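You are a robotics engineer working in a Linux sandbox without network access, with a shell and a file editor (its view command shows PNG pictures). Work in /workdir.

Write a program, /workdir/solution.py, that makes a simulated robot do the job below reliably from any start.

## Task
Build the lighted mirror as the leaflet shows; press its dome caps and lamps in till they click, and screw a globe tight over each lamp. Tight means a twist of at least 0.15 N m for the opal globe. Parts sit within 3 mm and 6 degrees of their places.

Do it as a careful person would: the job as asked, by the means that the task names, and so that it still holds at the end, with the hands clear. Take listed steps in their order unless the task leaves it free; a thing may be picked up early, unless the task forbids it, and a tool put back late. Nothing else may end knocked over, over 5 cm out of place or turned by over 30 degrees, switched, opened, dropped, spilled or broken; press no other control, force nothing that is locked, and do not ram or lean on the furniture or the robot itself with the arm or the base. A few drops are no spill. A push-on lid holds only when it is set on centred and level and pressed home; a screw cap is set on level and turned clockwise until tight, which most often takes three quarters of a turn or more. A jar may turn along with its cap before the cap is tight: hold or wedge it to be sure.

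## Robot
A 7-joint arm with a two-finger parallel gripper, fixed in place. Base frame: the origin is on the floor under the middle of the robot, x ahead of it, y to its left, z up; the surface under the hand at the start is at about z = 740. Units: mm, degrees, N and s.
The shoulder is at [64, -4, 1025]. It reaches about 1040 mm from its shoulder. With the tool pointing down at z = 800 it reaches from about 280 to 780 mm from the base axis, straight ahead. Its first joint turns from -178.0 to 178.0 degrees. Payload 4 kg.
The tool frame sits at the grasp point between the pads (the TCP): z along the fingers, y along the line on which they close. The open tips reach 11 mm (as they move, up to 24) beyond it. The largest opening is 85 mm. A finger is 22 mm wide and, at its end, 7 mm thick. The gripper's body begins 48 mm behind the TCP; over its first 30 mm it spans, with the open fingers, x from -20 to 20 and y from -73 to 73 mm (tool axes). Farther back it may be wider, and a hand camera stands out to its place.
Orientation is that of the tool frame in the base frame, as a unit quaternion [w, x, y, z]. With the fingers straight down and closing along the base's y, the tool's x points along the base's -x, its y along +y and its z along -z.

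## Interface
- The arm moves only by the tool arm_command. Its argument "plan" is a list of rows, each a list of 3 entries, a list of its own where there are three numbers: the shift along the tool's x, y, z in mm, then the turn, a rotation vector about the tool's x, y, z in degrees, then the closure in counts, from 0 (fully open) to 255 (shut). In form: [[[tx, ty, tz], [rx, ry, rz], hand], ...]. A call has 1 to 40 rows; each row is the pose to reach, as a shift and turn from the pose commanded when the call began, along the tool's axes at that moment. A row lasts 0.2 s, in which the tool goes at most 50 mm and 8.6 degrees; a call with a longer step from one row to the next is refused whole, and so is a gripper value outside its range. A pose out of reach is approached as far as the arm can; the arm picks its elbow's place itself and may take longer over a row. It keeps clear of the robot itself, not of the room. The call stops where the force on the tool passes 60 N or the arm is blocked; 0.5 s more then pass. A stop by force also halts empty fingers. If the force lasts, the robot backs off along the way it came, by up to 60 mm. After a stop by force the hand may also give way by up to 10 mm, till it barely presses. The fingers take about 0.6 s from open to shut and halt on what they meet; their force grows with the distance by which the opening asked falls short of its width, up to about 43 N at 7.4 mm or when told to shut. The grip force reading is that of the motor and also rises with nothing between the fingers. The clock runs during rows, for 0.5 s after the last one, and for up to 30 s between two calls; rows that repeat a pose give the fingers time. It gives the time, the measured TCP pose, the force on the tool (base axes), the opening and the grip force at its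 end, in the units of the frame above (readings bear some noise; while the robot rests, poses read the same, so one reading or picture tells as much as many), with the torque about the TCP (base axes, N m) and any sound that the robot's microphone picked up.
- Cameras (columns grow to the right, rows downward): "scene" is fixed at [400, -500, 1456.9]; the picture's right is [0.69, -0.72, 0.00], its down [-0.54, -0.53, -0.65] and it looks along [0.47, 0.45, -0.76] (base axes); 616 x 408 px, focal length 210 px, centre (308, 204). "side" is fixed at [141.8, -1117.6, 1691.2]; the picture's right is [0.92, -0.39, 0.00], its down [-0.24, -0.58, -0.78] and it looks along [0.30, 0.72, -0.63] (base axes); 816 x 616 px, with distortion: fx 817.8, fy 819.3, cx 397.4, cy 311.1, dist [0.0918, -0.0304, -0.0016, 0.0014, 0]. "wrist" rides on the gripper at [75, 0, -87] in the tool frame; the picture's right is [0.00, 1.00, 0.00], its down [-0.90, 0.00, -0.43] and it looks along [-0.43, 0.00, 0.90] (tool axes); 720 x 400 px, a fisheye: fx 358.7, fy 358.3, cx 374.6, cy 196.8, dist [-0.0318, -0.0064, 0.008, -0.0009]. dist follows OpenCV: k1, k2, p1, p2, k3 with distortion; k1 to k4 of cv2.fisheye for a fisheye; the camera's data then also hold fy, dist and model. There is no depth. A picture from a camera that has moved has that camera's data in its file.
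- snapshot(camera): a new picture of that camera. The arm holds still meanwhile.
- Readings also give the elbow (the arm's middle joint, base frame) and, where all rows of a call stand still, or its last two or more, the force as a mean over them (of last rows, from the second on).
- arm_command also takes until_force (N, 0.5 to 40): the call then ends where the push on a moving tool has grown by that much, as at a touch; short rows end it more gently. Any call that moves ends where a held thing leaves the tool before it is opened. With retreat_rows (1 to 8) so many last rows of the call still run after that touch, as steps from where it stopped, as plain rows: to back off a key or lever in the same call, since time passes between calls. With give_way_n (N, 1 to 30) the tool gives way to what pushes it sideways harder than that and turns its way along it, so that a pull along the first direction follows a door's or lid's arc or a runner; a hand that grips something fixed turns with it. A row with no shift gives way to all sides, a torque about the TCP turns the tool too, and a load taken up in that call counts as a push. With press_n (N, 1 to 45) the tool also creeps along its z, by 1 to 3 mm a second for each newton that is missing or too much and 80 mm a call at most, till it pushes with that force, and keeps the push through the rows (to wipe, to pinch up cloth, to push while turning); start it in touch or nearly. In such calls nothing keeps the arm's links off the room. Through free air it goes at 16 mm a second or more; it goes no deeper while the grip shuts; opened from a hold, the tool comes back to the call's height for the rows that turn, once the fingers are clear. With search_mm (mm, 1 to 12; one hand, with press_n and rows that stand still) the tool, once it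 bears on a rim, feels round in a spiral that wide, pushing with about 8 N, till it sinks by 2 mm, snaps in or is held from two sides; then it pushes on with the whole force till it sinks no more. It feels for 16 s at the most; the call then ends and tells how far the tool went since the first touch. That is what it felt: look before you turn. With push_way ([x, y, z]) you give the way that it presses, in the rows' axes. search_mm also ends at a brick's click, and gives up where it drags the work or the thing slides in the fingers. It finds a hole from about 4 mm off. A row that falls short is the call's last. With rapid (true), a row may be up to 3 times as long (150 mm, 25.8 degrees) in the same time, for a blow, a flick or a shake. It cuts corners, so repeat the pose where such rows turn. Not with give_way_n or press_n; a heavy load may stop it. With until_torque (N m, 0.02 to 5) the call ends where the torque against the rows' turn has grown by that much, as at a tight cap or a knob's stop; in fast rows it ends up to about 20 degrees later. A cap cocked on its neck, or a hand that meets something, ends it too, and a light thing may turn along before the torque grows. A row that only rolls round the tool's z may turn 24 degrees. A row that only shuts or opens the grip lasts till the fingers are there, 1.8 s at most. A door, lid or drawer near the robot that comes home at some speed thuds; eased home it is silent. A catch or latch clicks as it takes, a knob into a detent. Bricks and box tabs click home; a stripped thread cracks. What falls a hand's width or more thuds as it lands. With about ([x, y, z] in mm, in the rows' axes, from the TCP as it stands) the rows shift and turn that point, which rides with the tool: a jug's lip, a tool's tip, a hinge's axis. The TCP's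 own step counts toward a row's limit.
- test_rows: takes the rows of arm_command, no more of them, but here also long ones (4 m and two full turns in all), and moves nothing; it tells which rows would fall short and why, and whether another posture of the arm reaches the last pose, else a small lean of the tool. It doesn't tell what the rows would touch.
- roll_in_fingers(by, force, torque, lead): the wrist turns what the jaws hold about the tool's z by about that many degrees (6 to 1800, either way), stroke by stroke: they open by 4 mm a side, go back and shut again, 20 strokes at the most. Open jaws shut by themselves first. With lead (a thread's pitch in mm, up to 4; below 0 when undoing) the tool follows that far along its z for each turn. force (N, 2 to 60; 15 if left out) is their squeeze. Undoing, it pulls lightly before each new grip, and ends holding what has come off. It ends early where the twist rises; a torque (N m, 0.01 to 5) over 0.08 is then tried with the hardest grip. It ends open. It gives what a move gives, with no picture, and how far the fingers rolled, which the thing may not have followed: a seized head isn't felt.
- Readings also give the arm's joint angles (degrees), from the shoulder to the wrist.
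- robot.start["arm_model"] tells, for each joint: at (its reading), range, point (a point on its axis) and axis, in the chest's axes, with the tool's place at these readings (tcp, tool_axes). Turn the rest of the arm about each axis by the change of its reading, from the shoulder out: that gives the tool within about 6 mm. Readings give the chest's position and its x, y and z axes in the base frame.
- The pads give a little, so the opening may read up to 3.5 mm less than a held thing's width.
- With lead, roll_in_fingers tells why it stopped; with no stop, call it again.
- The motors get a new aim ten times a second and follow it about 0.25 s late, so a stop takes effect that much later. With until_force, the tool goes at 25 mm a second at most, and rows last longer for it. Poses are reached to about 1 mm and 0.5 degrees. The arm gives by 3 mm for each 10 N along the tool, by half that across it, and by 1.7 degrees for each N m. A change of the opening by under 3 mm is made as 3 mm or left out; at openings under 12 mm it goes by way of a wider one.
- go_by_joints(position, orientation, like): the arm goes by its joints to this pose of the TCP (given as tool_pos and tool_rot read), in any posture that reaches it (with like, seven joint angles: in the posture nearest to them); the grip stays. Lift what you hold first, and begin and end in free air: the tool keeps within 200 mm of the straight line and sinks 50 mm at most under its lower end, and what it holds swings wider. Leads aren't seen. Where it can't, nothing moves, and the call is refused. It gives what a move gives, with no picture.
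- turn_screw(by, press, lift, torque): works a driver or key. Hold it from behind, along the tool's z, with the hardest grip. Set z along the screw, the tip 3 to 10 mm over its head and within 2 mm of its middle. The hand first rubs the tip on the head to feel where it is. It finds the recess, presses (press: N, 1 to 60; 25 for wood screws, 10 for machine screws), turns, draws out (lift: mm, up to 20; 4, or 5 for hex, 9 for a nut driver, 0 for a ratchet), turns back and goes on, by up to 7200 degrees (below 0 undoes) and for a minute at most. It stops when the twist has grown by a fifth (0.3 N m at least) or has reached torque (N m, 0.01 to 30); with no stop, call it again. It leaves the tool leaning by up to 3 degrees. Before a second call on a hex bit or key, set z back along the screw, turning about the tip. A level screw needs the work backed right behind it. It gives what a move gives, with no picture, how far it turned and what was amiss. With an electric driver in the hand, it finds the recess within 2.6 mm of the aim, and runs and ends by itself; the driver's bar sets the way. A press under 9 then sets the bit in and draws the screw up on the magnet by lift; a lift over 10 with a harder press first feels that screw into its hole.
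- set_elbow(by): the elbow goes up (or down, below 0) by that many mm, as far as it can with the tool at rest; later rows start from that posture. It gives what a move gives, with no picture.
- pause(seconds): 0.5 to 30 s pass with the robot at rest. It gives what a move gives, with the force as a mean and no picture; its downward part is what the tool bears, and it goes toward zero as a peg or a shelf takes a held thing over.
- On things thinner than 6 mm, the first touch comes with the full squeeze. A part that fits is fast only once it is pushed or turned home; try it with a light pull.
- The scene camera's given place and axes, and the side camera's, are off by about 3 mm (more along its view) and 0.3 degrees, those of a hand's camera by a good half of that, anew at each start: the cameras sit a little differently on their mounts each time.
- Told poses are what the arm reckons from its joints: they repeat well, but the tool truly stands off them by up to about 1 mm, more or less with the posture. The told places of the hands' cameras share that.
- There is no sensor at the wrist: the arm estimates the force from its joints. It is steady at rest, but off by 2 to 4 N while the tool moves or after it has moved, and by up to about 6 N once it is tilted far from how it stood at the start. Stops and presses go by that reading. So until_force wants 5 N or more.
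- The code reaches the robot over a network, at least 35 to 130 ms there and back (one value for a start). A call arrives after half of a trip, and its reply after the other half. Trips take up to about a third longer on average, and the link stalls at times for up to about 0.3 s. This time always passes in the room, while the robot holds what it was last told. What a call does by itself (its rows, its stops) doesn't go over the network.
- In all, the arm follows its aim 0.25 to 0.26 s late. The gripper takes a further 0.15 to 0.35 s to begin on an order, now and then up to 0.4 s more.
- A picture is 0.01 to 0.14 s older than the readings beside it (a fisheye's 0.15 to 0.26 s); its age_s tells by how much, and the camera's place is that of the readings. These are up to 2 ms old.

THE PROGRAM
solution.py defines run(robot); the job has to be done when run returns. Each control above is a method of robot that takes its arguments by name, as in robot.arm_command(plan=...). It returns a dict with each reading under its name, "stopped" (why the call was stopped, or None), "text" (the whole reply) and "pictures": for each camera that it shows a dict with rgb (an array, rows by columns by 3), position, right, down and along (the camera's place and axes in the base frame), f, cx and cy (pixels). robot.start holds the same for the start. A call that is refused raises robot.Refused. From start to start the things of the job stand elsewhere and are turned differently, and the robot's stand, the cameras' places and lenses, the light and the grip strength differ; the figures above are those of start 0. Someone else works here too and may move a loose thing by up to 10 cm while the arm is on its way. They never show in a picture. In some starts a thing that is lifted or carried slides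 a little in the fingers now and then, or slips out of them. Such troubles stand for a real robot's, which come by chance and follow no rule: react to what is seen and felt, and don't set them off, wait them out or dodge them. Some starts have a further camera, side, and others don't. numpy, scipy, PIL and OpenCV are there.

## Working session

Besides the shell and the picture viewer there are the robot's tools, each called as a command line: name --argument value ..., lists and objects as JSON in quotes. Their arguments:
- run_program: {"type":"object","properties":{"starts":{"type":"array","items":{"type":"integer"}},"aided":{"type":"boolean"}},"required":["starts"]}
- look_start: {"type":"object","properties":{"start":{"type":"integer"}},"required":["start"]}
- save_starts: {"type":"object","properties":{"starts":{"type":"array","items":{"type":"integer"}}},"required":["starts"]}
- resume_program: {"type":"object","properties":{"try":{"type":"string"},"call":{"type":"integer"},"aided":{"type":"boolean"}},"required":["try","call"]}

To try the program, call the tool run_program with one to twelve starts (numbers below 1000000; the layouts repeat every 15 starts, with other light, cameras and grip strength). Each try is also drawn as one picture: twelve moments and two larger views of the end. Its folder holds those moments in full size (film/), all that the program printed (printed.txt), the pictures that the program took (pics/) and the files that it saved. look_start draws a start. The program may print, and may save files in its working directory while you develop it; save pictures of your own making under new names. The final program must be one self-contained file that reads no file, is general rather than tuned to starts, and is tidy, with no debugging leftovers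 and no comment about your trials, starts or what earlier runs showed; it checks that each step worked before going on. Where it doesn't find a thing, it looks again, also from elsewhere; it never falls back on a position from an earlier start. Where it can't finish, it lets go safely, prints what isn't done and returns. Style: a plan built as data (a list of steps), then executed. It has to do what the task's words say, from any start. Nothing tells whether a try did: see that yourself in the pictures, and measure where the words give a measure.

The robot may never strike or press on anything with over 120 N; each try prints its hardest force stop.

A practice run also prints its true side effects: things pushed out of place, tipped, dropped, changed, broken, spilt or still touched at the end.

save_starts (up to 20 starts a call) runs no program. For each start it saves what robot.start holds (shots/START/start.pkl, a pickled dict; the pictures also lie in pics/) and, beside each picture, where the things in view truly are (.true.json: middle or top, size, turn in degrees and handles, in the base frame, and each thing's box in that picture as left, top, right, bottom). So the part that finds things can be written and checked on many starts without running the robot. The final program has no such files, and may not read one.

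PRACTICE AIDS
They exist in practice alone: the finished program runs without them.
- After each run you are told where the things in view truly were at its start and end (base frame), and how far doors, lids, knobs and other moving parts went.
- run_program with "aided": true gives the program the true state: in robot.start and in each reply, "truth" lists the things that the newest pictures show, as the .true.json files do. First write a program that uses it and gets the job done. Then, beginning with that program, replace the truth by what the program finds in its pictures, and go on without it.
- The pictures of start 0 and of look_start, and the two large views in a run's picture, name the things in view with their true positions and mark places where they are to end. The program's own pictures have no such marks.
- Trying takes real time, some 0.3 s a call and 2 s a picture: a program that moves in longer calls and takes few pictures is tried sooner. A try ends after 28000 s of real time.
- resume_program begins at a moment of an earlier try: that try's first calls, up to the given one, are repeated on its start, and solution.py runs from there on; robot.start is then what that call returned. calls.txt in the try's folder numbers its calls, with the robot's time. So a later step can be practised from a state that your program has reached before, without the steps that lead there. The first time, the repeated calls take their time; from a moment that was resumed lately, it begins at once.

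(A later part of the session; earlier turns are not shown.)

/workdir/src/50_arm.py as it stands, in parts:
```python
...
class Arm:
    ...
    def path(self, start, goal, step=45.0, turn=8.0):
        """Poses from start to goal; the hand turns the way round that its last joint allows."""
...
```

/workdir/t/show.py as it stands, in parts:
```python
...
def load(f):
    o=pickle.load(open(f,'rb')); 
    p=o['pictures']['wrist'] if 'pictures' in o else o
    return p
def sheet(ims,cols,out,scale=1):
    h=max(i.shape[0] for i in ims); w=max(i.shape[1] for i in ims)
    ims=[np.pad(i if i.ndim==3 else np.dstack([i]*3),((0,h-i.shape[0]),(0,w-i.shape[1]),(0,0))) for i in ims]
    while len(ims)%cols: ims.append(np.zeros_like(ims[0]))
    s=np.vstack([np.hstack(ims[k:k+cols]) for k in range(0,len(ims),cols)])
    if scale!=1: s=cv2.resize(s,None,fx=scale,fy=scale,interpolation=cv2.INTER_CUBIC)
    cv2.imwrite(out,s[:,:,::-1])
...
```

```bash
cd /workdir && ls && ls src t runs v | head -120
```

```text
__pycache__
lib.py
mk.sh
pics
runs
shots
solution.py
src
start0
t
v
runs:
002_start0
003_start0
004_start0
005_start0
006_start0
007_start1
007_start4
007_start5
007_start7

src:
00_head.py
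05_sizes.py
10_geometry.py
20_camera.py
50_arm.py

t:
a.py
b.py
base.py
c1.py
cam.py
dev.py
e1.py
e2.py
e3.py
e4.py
m1.py
m2.py
show.py
z.py

v:
a.png
b.png
side0.png
side1.png
side2.png
```

```bash
cd /workdir && cat mk.sh && cat src/*.py && cat t/dev.py t/c1.py t/show.py
```

```text
#!/bin/bash
# usage: ./mk.sh [dev files appended]
cd /workdir; python3 - "$@" <<'P'
import sys,glob
parts=[open(f).read().strip('\n') for f in sorted(glob.glob('src/*.py'))]
open('lib.py','w').write('\n\n\n'.join(parts)+'\n')
open('solution.py','w').write('\n\n\n'.join(parts+[open(f).read().strip('\n') for f in sys.argv[1:]])+'\n')
P
python3 -m py_compile solution.py
"""Builds the lighted mirror: pane, dome caps, capsule lamps, opal globes.

Lengths are in mm, angles in degrees, and a pose is a 4 x 4 matrix in the base frame.
"""
import math
from dataclasses import dataclass

import cv2
import numpy as np
from scipy import ndimage
from scipy.optimize import least_squares
from scipy.spatial.transform import Rotation


class Trouble(Exception):
    """A step did not work."""
# ---------------------------------------------------------------- sizes

UPPER_ARM, FOREARM, WRIST_TO_TCP = 420.8, 314.3, 309.5
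# ---------------------------------------------------------------- geometry

UP = np.array([0.0, 0.0, 1.0])


def rot(vector):
    """The pose that turns by a rotation vector."""
    pose = np.eye(4)
    pose[:3, :3] = cv2.Rodrigues(np.radians(np.asarray(vector, float)))[0]
    return pose


def rot_x(angle):
    return rot([angle, 0, 0])


def rot_y(angle):
    return rot([0, angle, 0])


def rot_z(angle):
    return rot([0, 0, angle])


def shift(x, y, z):
    pose = np.eye(4)
    pose[:3, 3] = x, y, z
    return pose


def flat_pose(x, y, z, yaw):
    return shift(x, y, z) @ rot_z(yaw)


def inverse(pose):
    return np.linalg.inv(pose)


def apply(pose, points):
    return np.asarray(points, float) @ pose[:3, :3].T + pose[:3, 3]


def turn_of(pose):
    """The rotation vector of a pose."""
    return Rotation.from_matrix(pose[:3, :3]).as_rotvec(degrees=True)


def nudge(six):
    """The pose made of a shift (three numbers) and a rotation vector (three more)."""
    return shift(*six[:3]) @ rot(six[3:6])


def raised(pose, by):
    return shift(0, 0, by) @ pose


def turned_at(pose, turn, point):
    """The pose after a turn (base axes) about a point."""
    return shift(*point) @ turn @ shift(*-np.asarray(point)) @ pose


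def bearing(vector):
    return math.degrees(math.atan2(vector[1], vector[0]))


def wrap(angle, period=360.0):
    return (angle + period / 2) % period - period / 2


def norm(vector):
    return float(np.linalg.norm(vector))


def angle_between(a, b):
    return math.degrees(math.atan2(norm(np.cross(a, b)), float(np.dot(a, b))))


def swing(a, b):
    """The least turn that takes direction a to direction b."""
    axis = np.cross(a, b)
    if norm(axis) < 1e-9:
        axis = np.array([1.0, 0.0, 0.0])
    return rot(axis / norm(axis) * angle_between(a, b))


def hand_turn(heading, pitch=0.0):
    """Fingers down with the camera toward heading; a positive pitch lifts the camera's side."""
    return rot_z(heading) @ rot_y(-pitch) @ rot_x(180)


def lean_and_heading(pose):
    """Splits a tool pose into its lean from the vertical (a rotation vector) and its heading."""
    lean = swing(-UP, pose[:3, 2])
    return turn_of(lean), bearing((lean.T @ pose)[:3, 0])


def box_points(xs, ys, zs, step):
    """Points on the surface of a box given by three ranges."""
    axes = [np.linspace(a, b, max(2, math.ceil(abs(b - a) / step) + 1)) for a, b in (xs, ys, zs)]
    grid = np.stack(np.meshgrid(*axes, indexing="ij"), -1)
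    outside = np.ones(grid.shape[:3], bool)
    outside[1:-1, 1:-1, 1:-1] = False
    return grid[outside]


def ring_points(radius, z, count):
    angles = np.arange(count) * 2 * np.pi / count
    return np.column_stack([radius * np.cos(angles), radius * np.sin(angles), np.full(count, float(z))])
# ---------------------------------------------------------------- cameras

class View:
    """A picture with its camera. `error` is how the camera sits off its told place (shared by all its views)."""

    def __init__(self, picture, tool=None, width=85.0, error=None):
        self.rgb = np.ascontiguousarray(picture["rgb"])
        self.size = np.array(self.rgb.shape[1::-1])
        u, _, vt = np.linalg.svd(np.column_stack([picture[k] for k in ("right", "down", "along")]))
        self.told = shift(*picture["position"])
        self.told[:3, :3] = u @ vt
        self.focal = np.array([picture["f"], picture.get("fy", picture["f"])])
        self.centre = np.array([picture["cx"], picture["cy"]])
        self.fisheye = np.array(picture["dist"]) if picture.get("model") == "fisheye" else None
        self.tool, self.width = tool, width
        self.error = np.zeros(6) if error is None else error

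    @property
    def pose(self):
        return self.told @ nudge(self.error)

    def _bend(self, angle):
        k, a2 = self.fisheye, angle * angle
        return 1 + a2 * (k[0] + a2 * (k[1] + a2 * (k[2] + a2 * k[3])))

    def project(self, points, pose=None):
        pose = self.pose if pose is None else pose
        local = (np.asarray(points, float) - pose[:3, 3]) @ pose[:3, :3]
        if self.fisheye is None:
            scale = 1 / np.maximum(local[..., 2], 1e-3)
        else:
            radius = np.hypot(local[..., 0], local[..., 1]) + 1e-9
            angle = np.arctan2(radius, local[..., 2])
            scale = angle * self._bend(np.minimum(angle, 1.3)) / radius
        return local[..., :2] * scale[..., None] * self.focal + self.centre

    def rays(self, pixels):
        plane = (np.asarray(pixels, float) - self.centre) / self.focal
        radius = np.linalg.norm(plane, axis=-1, keepdims=True) + 1e-9
        if self.fisheye is None:
            angle = np.arctan(radius)
        else:
            angle = radius
            for _ in range(6):
                angle = radius / self._bend(angle)
        return np.concatenate([plane / radius * np.sin(angle), np.cos(angle)], -1) @ self.pose[:3, :3].T

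    def on_level(self, pixels, z):
        """Where the rays through these pixels meet the level z."""
        origin, rays = self.pose[:3, 3], self.rays(pixels)
        return origin + rays * (z - origin[2]) / np.minimum(rays[..., 2:], -1e-3)
# ---------------------------------------------------------------- the arm

SHUT = 255


def closure_for(width):
    return int(round(np.clip((85.0 - width) * 3.0, 0, SHUT)))


class Arm:
    """Moves the tool to poses in the base frame. Rows count from the commanded pose, so that is tracked."""

    def __init__(self, robot):
        self.robot = robot
        self.state = robot.start
        self.aim = self.pose
        self.aim_samples = 1
        self.closure = closure_for(self.width)
        self.camera_error = np.zeros(6)
        self.shoulder = np.add(robot.start["chest position"], robot.start["arm_model"]["point"][0]) * [1, 1, 0]
        self.shoulder[2] = robot.start["chest position"][2]

    @property
    def pose(self):
        w, x, y, z = self.state["tool_rot"]
        pose = shift(*self.state["tool_pos"])
        pose[:3, :3] = Rotation.from_quat([x, y, z, w]).as_matrix()
        return pose

    @property
    def width(self):
        return self.state["width"]

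    @property
    def stopped(self):
        return self.state["stopped"] or ""

    @property
    def clicked(self):
        return any(line.startswith("heard") and ("snap" in line or "click" in line)
                   for line in self.state["text"].splitlines())

    def look(self):
        picture = self.robot.snapshot(camera="wrist")["pictures"]["wrist"]
        return View(picture, self.pose, self.width, self.camera_error)

    # -- reach

    def wrist_of(self, pose):
        return pose[..., :3, 3] - WRIST_TO_TCP * pose[..., :3, 2] - self.shoulder

    def strain(self, poses):
        """How near poses come to the arm's limits: 0 is easy, over 1 is out of reach."""
        wrist = self.wrist_of(poses)
        span = np.linalg.norm(wrist, axis=-1, keepdims=True)
        along = wrist / span
        across = UP - along * along[..., 2:]
        across /= np.linalg.norm(across, axis=-1, keepdims=True)
        foot = np.clip((UPPER_ARM ** 2 - FOREARM ** 2 + span ** 2) / (2 * span), -UPPER_ARM, UPPER_ARM)
        forearm = wrist - along * foot - across * np.sqrt(UPPER_ARM ** 2 - foot ** 2)
        forearm /= np.linalg.norm(forearm, axis=-1, keepdims=True)
        x, y, z = (poses[..., :3, i] for i in range(3))
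        bend = np.degrees(np.arccos(np.clip((forearm * z).sum(-1), -1, 1)))
        sideways = np.cross(across, along)
        hinge = np.cross(forearm, z) + 0.3 * sideways
        roll = np.degrees(np.arctan2((hinge * x).sum(-1), -(hinge * y).sum(-1)))
        twist = np.degrees(np.arccos((hinge * sideways).sum(-1) / np.linalg.norm(hinge, axis=-1)))
        heading = np.degrees(np.arctan2(x[..., 1] - y[..., 0] * -1, x[..., 0] - y[..., 1])
                             - np.arctan2(wrist[..., 1], wrist[..., 0]))
        span = span[..., 0]
        return np.maximum.reduce([(span - 620) / 102, (400 - span) / 90, (bend - 80) / 25, (np.abs(roll) - 105) / 45,
                                  (np.abs(wrap(heading)) - 120) / 45, (twist - 70) / 40, np.zeros_like(span)])

    def path(self, start, goal, step=45.0, turn=8.0):
        """Poses from start to goal; the hand turns the way round that its last joint allows."""
        (lean0, heading0), (lean1, heading1) = lean_and_heading(start), lean_and_heading(goal)
        side0, side1 = bearing(self.wrist_of(start)), bearing(self.wrist_of(goal))
        roll0 = wrap(heading0 - side0)
        if abs(roll0) > 150 and abs(self.state["joint angles"][6]) > 100:
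            roll0 = self.state["joint angles"][6] + wrap(roll0 - self.state["joint angles"][6])
        spin = wrap(heading1 - heading0)
        if abs(spin) > 10:
            spin = wrap(heading1 - side1) + side1 - roll0 - side0
        way = goal[:3, 3] - start[:3, 3]
        count = max(1, math.ceil(norm(way) / step), math.ceil(math.hypot(norm(lean1 - lean0), spin) / turn))
        while True:
            poses = [shift(*(start[:3, 3] + way * t)) @ rot(lean0 + (lean1 - lean0) * t)
                     @ hand_turn(heading0 + spin * t) for t in np.arange(count + 1) / count]
            if max(norm(turn_of(a.T @ b)) for a, b in zip(poses, poses[1:])) <= turn + 0.01:
                return poses[1:]
            count += 1

    # -- moves

    def rows(self, rows, **options):
        """One call of arm_command; rows are (shift, turn) pairs."""
        plan = [[[float(v) for v in way], [float(v) for v in turn], self.closure] for way, turn in rows]
        self.state = self.robot.arm_command(plan=plan, **options)
        start, end = self.aim, self.aim @ nudge(np.concatenate(rows[-1]))
        way = end[:3, 3] - start[:3, 3]
        if "on the row's line" in self.state["text"] and norm(way) > 1 and norm(rows[-1][1]) < 2:
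            self.aim = shift(*(way * np.dot(way, self.pose[:3, 3] - start[:3, 3]) / np.dot(way, way))) @ start
            self.aim_samples = min(self.aim_samples, 2)
        elif self.stopped or "press_n" in options or "give_way_n" in options:
            self.aim, self.aim_samples = self.pose, 0
        else:
            self.aim = end

    def _learn_aim(self):
        """In free air the tool stands at the commanded pose but for friction, which averages out."""
        miss = inverse(self.aim) @ self.pose
        if norm(miss[:3, 3]) > 2.5 or norm(turn_of(miss)) > 1.5:
            self.aim_samples = 0
        self.aim_samples += 1
        self.aim = self.aim @ nudge(np.concatenate([miss[:3, 3], turn_of(miss)]) * max(1 / self.aim_samples, 0.2))

    def follow(self, poses, rest=2, **options):
        """Goes through poses in as few calls as will do; returns False where a call was stopped."""
        poses = list(poses) + [poses[-1]] * rest
        while poses:
            rows, base = [], inverse(self.aim)
            for pose in poses[:40]:
                local = base @ pose
                way, turn = local[:3, 3], turn_of(local)
                last_way, last_turn = rows[-1] if rows else (np.zeros(3), np.zeros(3))
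                if rows and (norm(turn - last_turn) > 8.5 or norm(way - last_way) > 49.5):
                    break
                rows.append((way, turn))
            self.rows(rows, **options)
            if self.stopped:
                return False
            poses = poses[len(rows):]
        return True

    def move(self, goal, step=45.0, turn=7.5, rest=2):
        """A straight move through free air."""
        return self.move_through([goal], step, turn, rest)

    def move_through(self, goals, step=45.0, turn=7.5, rest=2):
        poses = [self.aim]
        for goal in goals:
            poses += self.path(poses[-1], goal, step, turn)
        done = self.follow(poses[1:], rest)
        if done:
            self._learn_aim()
        return done

    def go_by_joints(self, goal):
        """Goes to a pose in the plain posture, elbow up."""
        side = bearing(self.wrist_of(goal))
        x, y, z, w = Rotation.from_matrix(goal[:3, :3]).as_quat()
        like = [side, 20.0, 0.0, 90.0, 0.0, 60.0, wrap(lean_and_heading(goal)[1] - side)]
        self.state = self.robot.go_by_joints(position=goal[:3, 3].tolist(), orientation=[w, x, y, z], like=like)
        self.aim, self.aim_samples = (self.pose, 0) if self.stopped else (goal, 2)

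    def stay(self, rows=1, **options):
        self.rows([(np.zeros(3), np.zeros(3))] * rows, **options)

    def grip(self, closure):
        self.closure = closure
        self.stay()
import pickle, time
np.set_printoptions(precision=2,suppress=True,linewidth=200)
class Spy:
    """logs the calls and keeps the pictures"""
    def __init__(s,robot): s.r=robot; s.start=robot.start; s.Refused=robot.Refused; s.n=0; s.last=robot.start; s.t0=time.time(); s.tag=''
    def __getattr__(s,name):
        def f(**k):
            s.n+=1; t=time.time()
            o=getattr(s.r,name)(**k)
            if name=='snapshot':
                p=dict(o['pictures'][k['camera']]); rgb=p.pop('rgb')
                cv2.imwrite('v%04d.png'%s.n,np.ascontiguousarray(rgb[:,:,::-1]))
                pickle.dump(dict(picture=p,truth=o.get('truth'),tag=s.tag,state={a:b for a,b in s.last.items() if a not in('pictures','truth')}),open('v%04d.pkl'%s.n,'wb'))
                print('#%d snap %s'%(s.n,s.tag))
            elif 'tool_pos' in o:
                s.last=o
                std=('time','tool_pos','tool_rot','force','wrist_torque','width','gripper_force','joint angles','elbow','chest','joints allow','mean force')
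                extra=[l.replace("the force on the tool changed by as much as was asked; the commanded pose now lies on the row's line, as far along as the tool got",'TOUCH') for l in o['text'].split('\n') if not l.startswith(std)]
                print('#%d'%s.n,name[:4],len(k.get('plan',[])),{a:b for a,b in k.items() if a not in('plan','position','orientation','like','push_way')} or '','t',o['time'],'r%.0f'%(time.time()-s.t0),o['tool_pos'],'F',o['force'],'Tz',o['wrist_torque'][2],'w',o['width'],'j',[round(j) for j in o['joint angles']],*extra)
            return o
        return f
CAM=shift(75.2,0,-87.5)@np.array([[0,-.9024,-.4309,0],[1,0,0,0],[0,-.4309,.9024,0],[0,0,0,1]])
def aimed(pt,dist,heading,pitch):
    R=hand_turn(heading,pitch); c=R@CAM
    return shift(*(np.array(pt,float)-dist*c[:3,2]-c[:3,3]))@R
def run(robot):
    robot=Spy(robot); a=Arm(robot)
    fr=[t for t in robot.start['truth'] if 'frame' in t['name']][0]
    F=flat_pose(fr['centre'][0],fr['centre'][1],740,fr['yaw']+90); h=fr['yaw']+90
    def view(tag,pt,dist,heading,pitch,j=False):
        g=aimed(apply(F,pt),dist,h+heading,pitch); robot.tag=tag; print('strain',a.strain(g))
        if j:
            try: a.go_by_joints(g); a.stay(1)
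            except robot.Refused as e: print(e); a.move(g)
        else: a.move(g)
        a.look()
    view('s0',(20,0,0),440,0,32,True)
    view('s1',(-130,0,0),400,0,25)
    view('s2',(-130,300,0),400,0,25)
    view('s3',(120,330,0),430,15,42)
    view('s4',(200,0,0),450,0,50)
    view('s5',(120,-330,0),450,-20,45)
    view('s6',(-130,-340,0),400,0,25)
    view('pane',(0,-265,20),270,-20,25)
    view('pane',(-20,-265,20),230,70,20)
    view('cal',(0,0,22),290,90,25)
    view('cal',(-40,0,22),200,90,0)
    view('cal',(0,0,22),270,0,25)
    view('cal',(-40,0,22),200,-90,0)
    view('cal',(0,0,22),290,-90,25)
import sys,pickle,cv2,numpy as np
def load(f):
    o=pickle.load(open(f,'rb')); 
    p=o['pictures']['wrist'] if 'pictures' in o else o
    return p
def sheet(ims,cols,out,scale=1):
    h=max(i.shape[0] for i in ims); w=max(i.shape[1] for i in ims)
    ims=[np.pad(i if i.ndim==3 else np.dstack([i]*3),((0,h-i.shape[0]),(0,w-i.shape[1]),(0,0))) for i in ims]
    while len(ims)%cols: ims.append(np.zeros_like(ims[0]))
    s=np.vstack([np.hstack(ims[k:k+cols]) for k in range(0,len(ims),cols)])
    if scale!=1: s=cv2.resize(s,None,fx=scale,fy=scale,interpolation=cv2.INTER_CUBIC)
    cv2.imwrite(out,s[:,:,::-1])
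if __name__=='__main__':
    d=sys.argv[1]; sheet([load(f'{d}/{n}.pkl')['rgb'] for n in sys.argv[2:]],2,'v/a.png')
```

```bash
cd /workdir && ls runs/007_start1 && python3 - <<'P'
import sys,glob,cv2,numpy as np
sys.path.insert(0,'t')
from show import sheet
for s in (1,4,5,7):
    fs=sorted(glob.glob(f'runs/007_start{s}/v*.png'))
    ims=[cv2.imread(f)[:,:,::-1] for f in fs[:9]]
    sheet(ims,3,f'v/s{s}.png',0.9)
P
```

```text
calls.txt
film
film.png
pics
printed.txt
solution.py
v0003.pkl
v0003.png
v0005.pkl
v0005.png
v0007.pkl
v0007.png
v0009.pkl
v0009.png
v0011.pkl
v0011.png
v0013.pkl
v0013.png
v0015.pkl
v0015.png
v0017.pkl
v0017.png
v0019.pkl
v0019.png
v0021.pkl
v0021.png
v0023.pkl
v0023.png
v0025.pkl
v0025.png
v0027.pkl
v0027.png
v0029.pkl
v0029.png
```

View /workdir/v/s1.png

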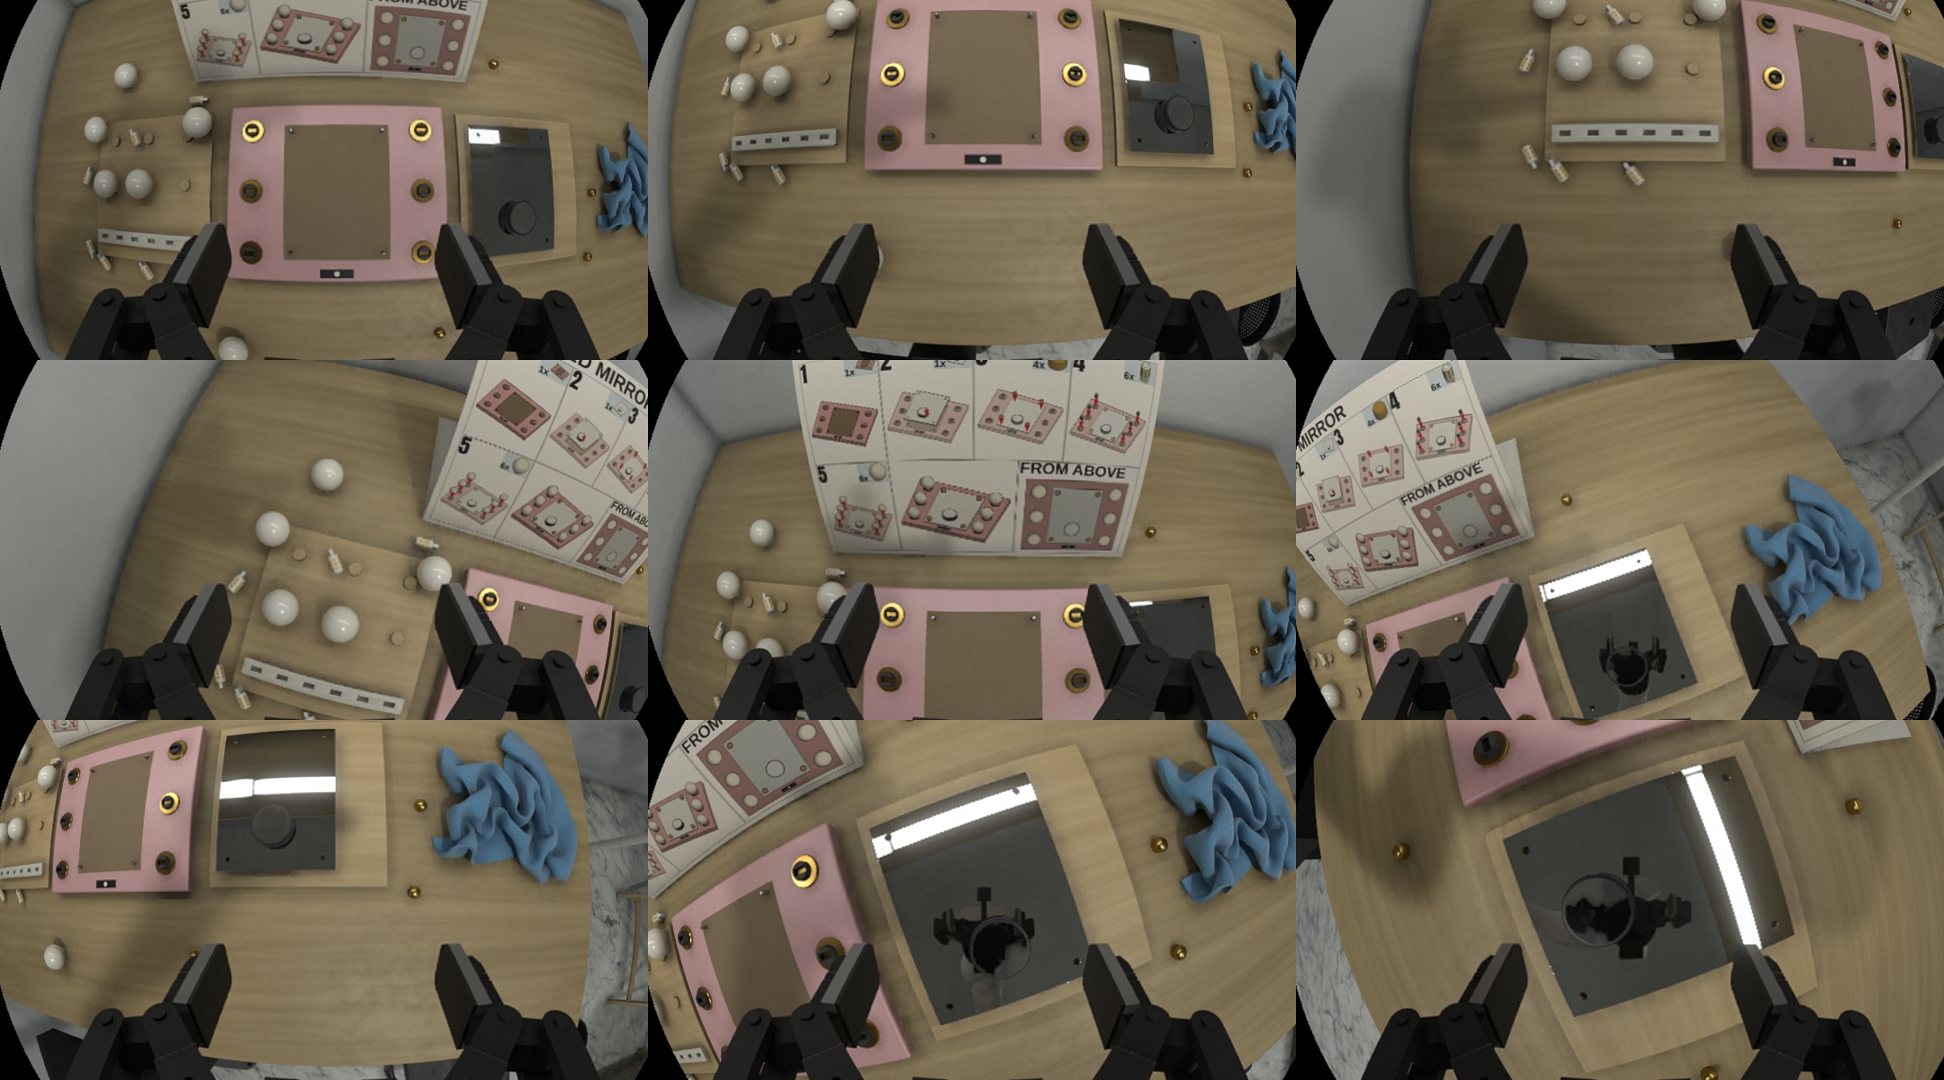

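View /workdir/v/s7.png

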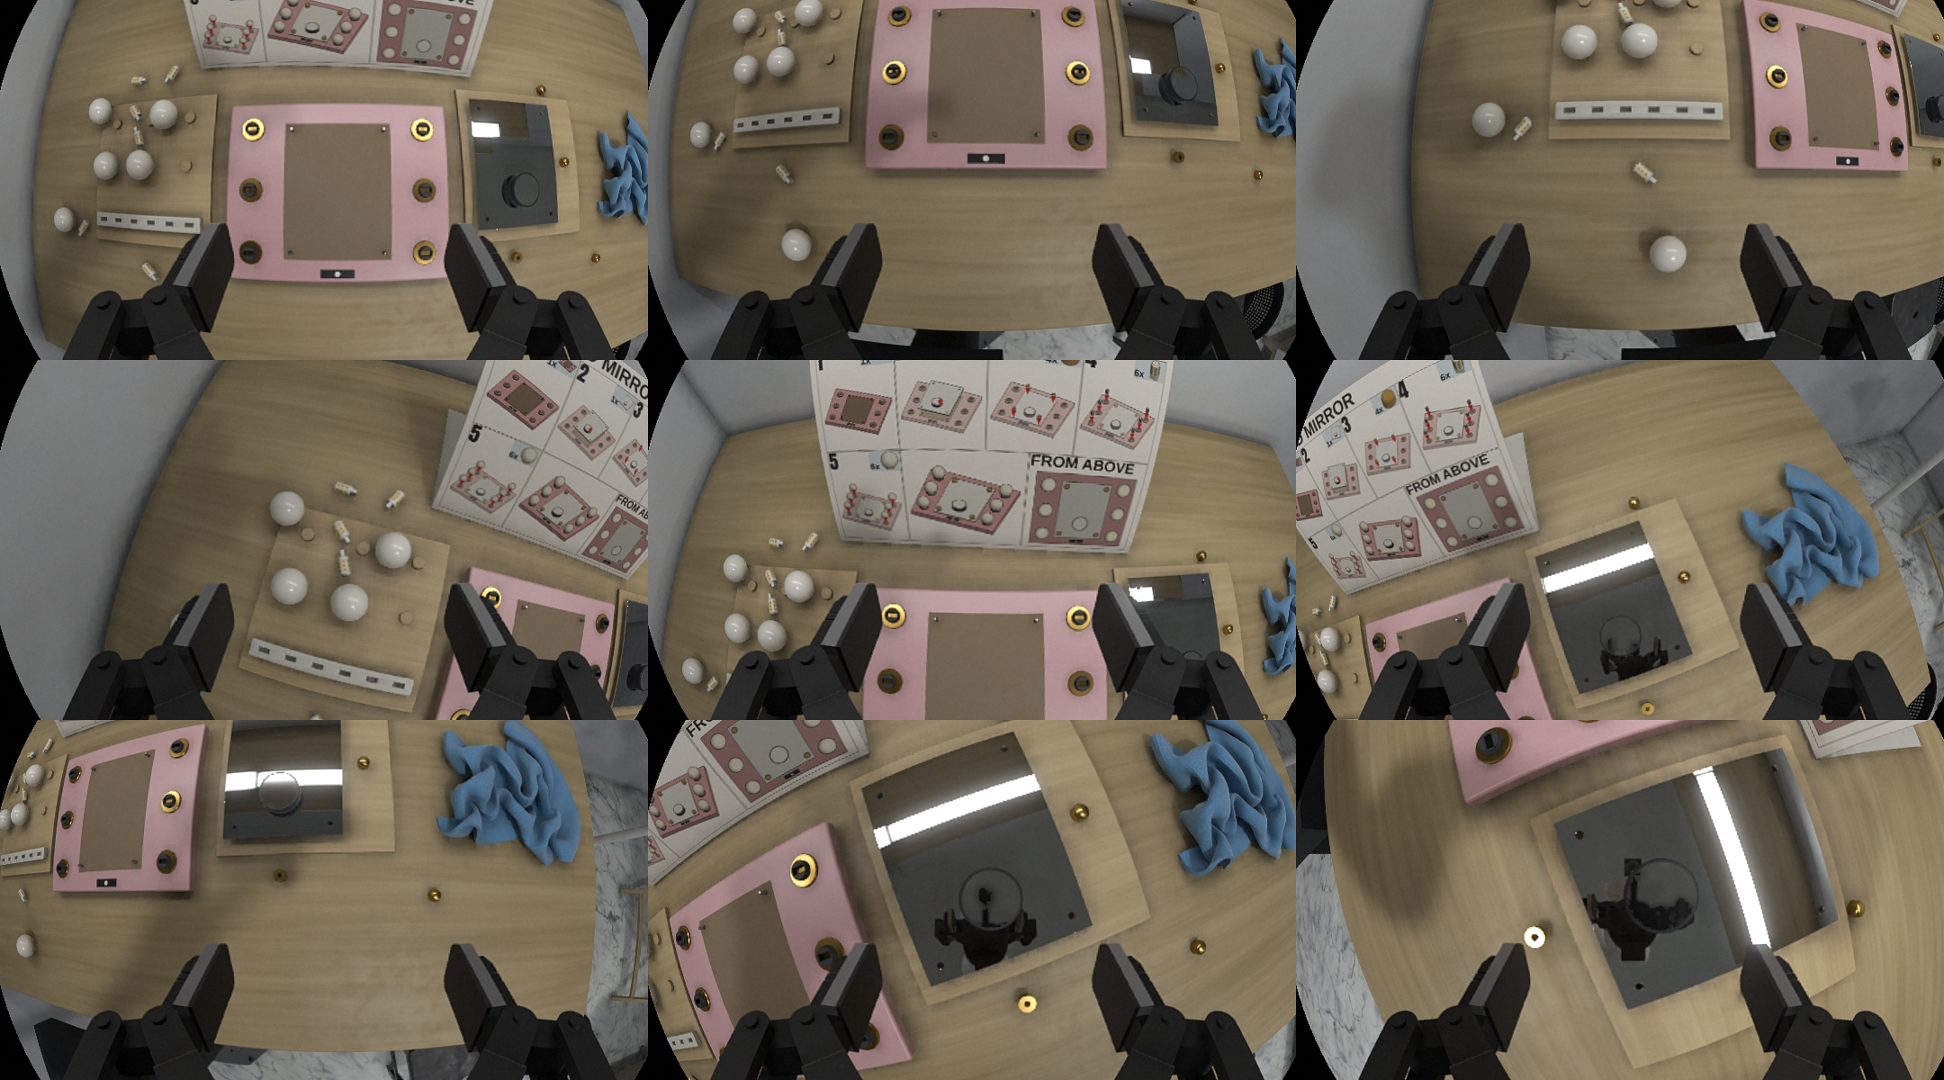

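View /workdir/v/s5.png

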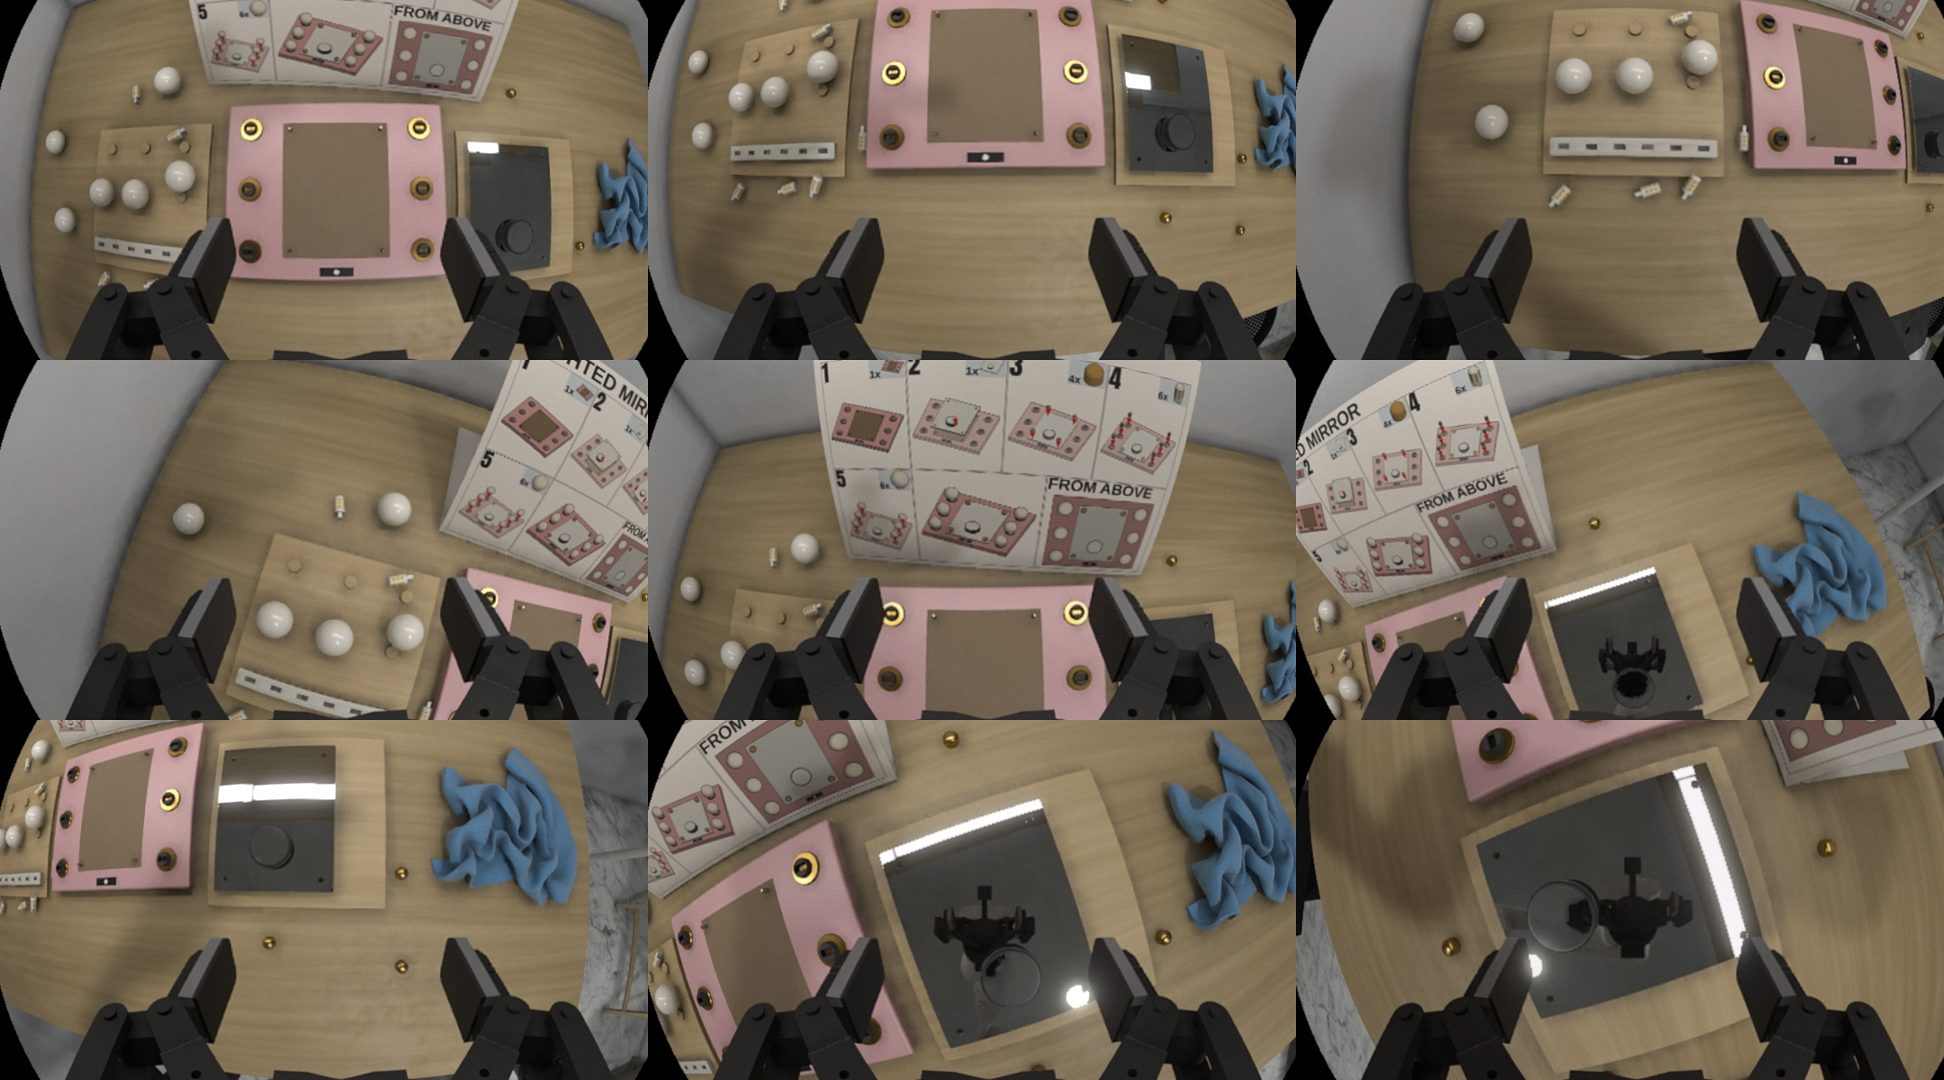

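```bash
cd /workdir && cut -c1-230 runs/007_start5/printed.txt | head -50; python3 - <<'P'
import pickle
o=pickle.load(open('runs/007_start5/v0007.pkl','rb'))
print(o['truth'][:3]); print(o['picture'])
P
```

```text
strain 0.0
#1 go_b 0  t 7.4 r4 [398.9, -411.0, 1063.2] F [-2.0, -0.1, 0.3] Tz 0.09 w 85.1 j [-48, 10, 6, 101, -10, 38, 16]
#2 arm_ 1  t 8.2 r6 [398.8, -411.1, 1062.9] F [-2.0, 0.0, 0.4] Tz 0.09 w 85.1 j [-48, 10, 6, 101, -10, 38, 16]
#3 snap s0
strain 0.0
#4 arm_ 5  t 9.9 r8 [319.5, -333.8, 1028.8] F [0.0, -1.6, 0.5] Tz -0.07 w 85.1 j [-49, 1, 7, 114, -8, 40, 17]
#5 snap s1
strain 0.0
#6 arm_ 9  t 12.4 r11 [528.0, -118.2, 1028.9] F [-0.9, -0.7, 2.4] Tz -0.15 w 85.1 j [-14, 13, -12, 102, 25, 50, -55]
#7 snap s2
strain 0.0
#8 arm_ 6  t 14.3 r14 [644.0, -232.6, 1036.8] F [-0.5, -1.3, 0.1] Tz -0.01 w 85.1 j [-26, 21, -10, 98, 30, 22, -35]
#9 snap s3
strain 0.0
#10 arm_ 9  t 16.9 r16 [455.8, -466.9, 1035.1] F [0.7, 0.3, 1.0] Tz -0.25 w 85.1 j [-73, 20, -25, 109, 22, 4, -13]
#11 snap s4
strain 0.0
#12 arm_ 9  t 19.4 r19 [228.3, -637.8, 1049.2] F [-1.1, 0.2, 1.2] Tz 0.15 w 85.1 j [-106, 29, -39, 93, 21, 20, -2]
#13 snap s5
strain 0.0
#14 arm_ 7  t 21.5 r23 [84.0, -578.9, 1028.9] F [1.2, -1.6, 1.6] Tz 0.0 w 85.1 j [-129, 38, -56, 78, 18, 59, 34]
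#15 snap s6
strain 0.0
#16 arm_ 7  t 23.6 r25 [236.6, -608.6, 919.6] F [-0.7, -0.9, 2.1] Tz 0.01 w 85.1 j [-96, 39, -33, 87, 28, 36, -10]
#17 snap pane
strain 0.7246345041943604
#18 arm_ 15  t 27.3 r29 [217.6, -629.0, 881.3] F [0.5, -0.9, 0.1] Tz -0.14 w 85.1 j [-98, 70, -58, 37, 32, 90, 94]
#19 snap pane
strain 0.2708317884626113
#20 arm_ 8  t 29.6 r32 [413.8, -464.5, 941.3] F [-0.6, -0.7, -0.1] Tz -0.09 w 85.1 j [-87, 62, -66, 56, 29, 85, 85]
#21 snap cal
solution.py:253: RuntimeWarning: invalid value encountered in arccos
  twist = np.degrees(np.arccos((hinge * sideways).sum(-1) / np.linalg.norm(hinge, axis=-1)))
strain nan
#22 arm_ 6  t 31.5 r35 [411.8, -408.5, 855.2] F [1.2, -0.2, 1.3] Tz -0.07 w 85.1 j [-76, 54, -54, 81, 44, 68, 63]
#23 snap cal
strain 0.0
#24 arm_ 15  t 35.2 r39 [412.2, -424.2, 921.1] F [0.0, 1.3, 1.6] Tz -0.18 w 85.1 j [-75, 30, -33, 104, 30, 28, -18]
#25 snap cal
strain nan
#26 arm_ 15  t 38.9 r44 [397.1, -423.9, 854.9] F [-0.3, -1.5, 0.5] Tz 0.02 w 85.1 j [-57, 42, -9, 82, 7, 56, -88]
#27 snap cal
strain 0.02045136587640349
#28 arm_ 6  t 40.8 r47 [453.3, -423.6, 940.4] F [-0.6, -0.9, 0.6] Tz -0.13 w 85.1 j [-32, 44, 4, 67, 23, 75, -106]
#29 snap cal
[{'name': 'mirror frame', 'centre': [433.0, -444.0, 757.0], 'size': [300.0, 240.0, 34.0], 'yaw': -134.0, 'tilt': 0, 'foot_top_z': [740.0, 774.0]}, {'name': 'mirror pane', 'centre': [230.0, -612.0, 767.0], 'size': [150.0, 190.0, 22.0], 'yaw': -135.0, 'tilt': 0, 'foot_top_z': [756.0, 778.0]}, {'name': 'dome cap', 'centre': [120.0, -495.0, 747.0], 'size': [16.0, 16.0, 14.0], 'yaw': 119.0, 'tilt': 0, 'foot_top_z': [740.0, 754.0]}]
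{'position': array([ 550.2, -140.4, 1139.9]), 'right': array([-0.6957, -0.7183, -0.0013]), 'down': array([-0.7183,  0.6957,  0.0083]), 'along': array([-0.005 ,  0.0067, -1.    ]), 'f': 358.7, 'cx': 374.6, 'cy': 196.8, 'fy': 358.3, 'dist': array([-0.0318, -0.0064,  0.008 , -0.0009]), 'model': 'fisheye', 'age_s': 0.178}
```

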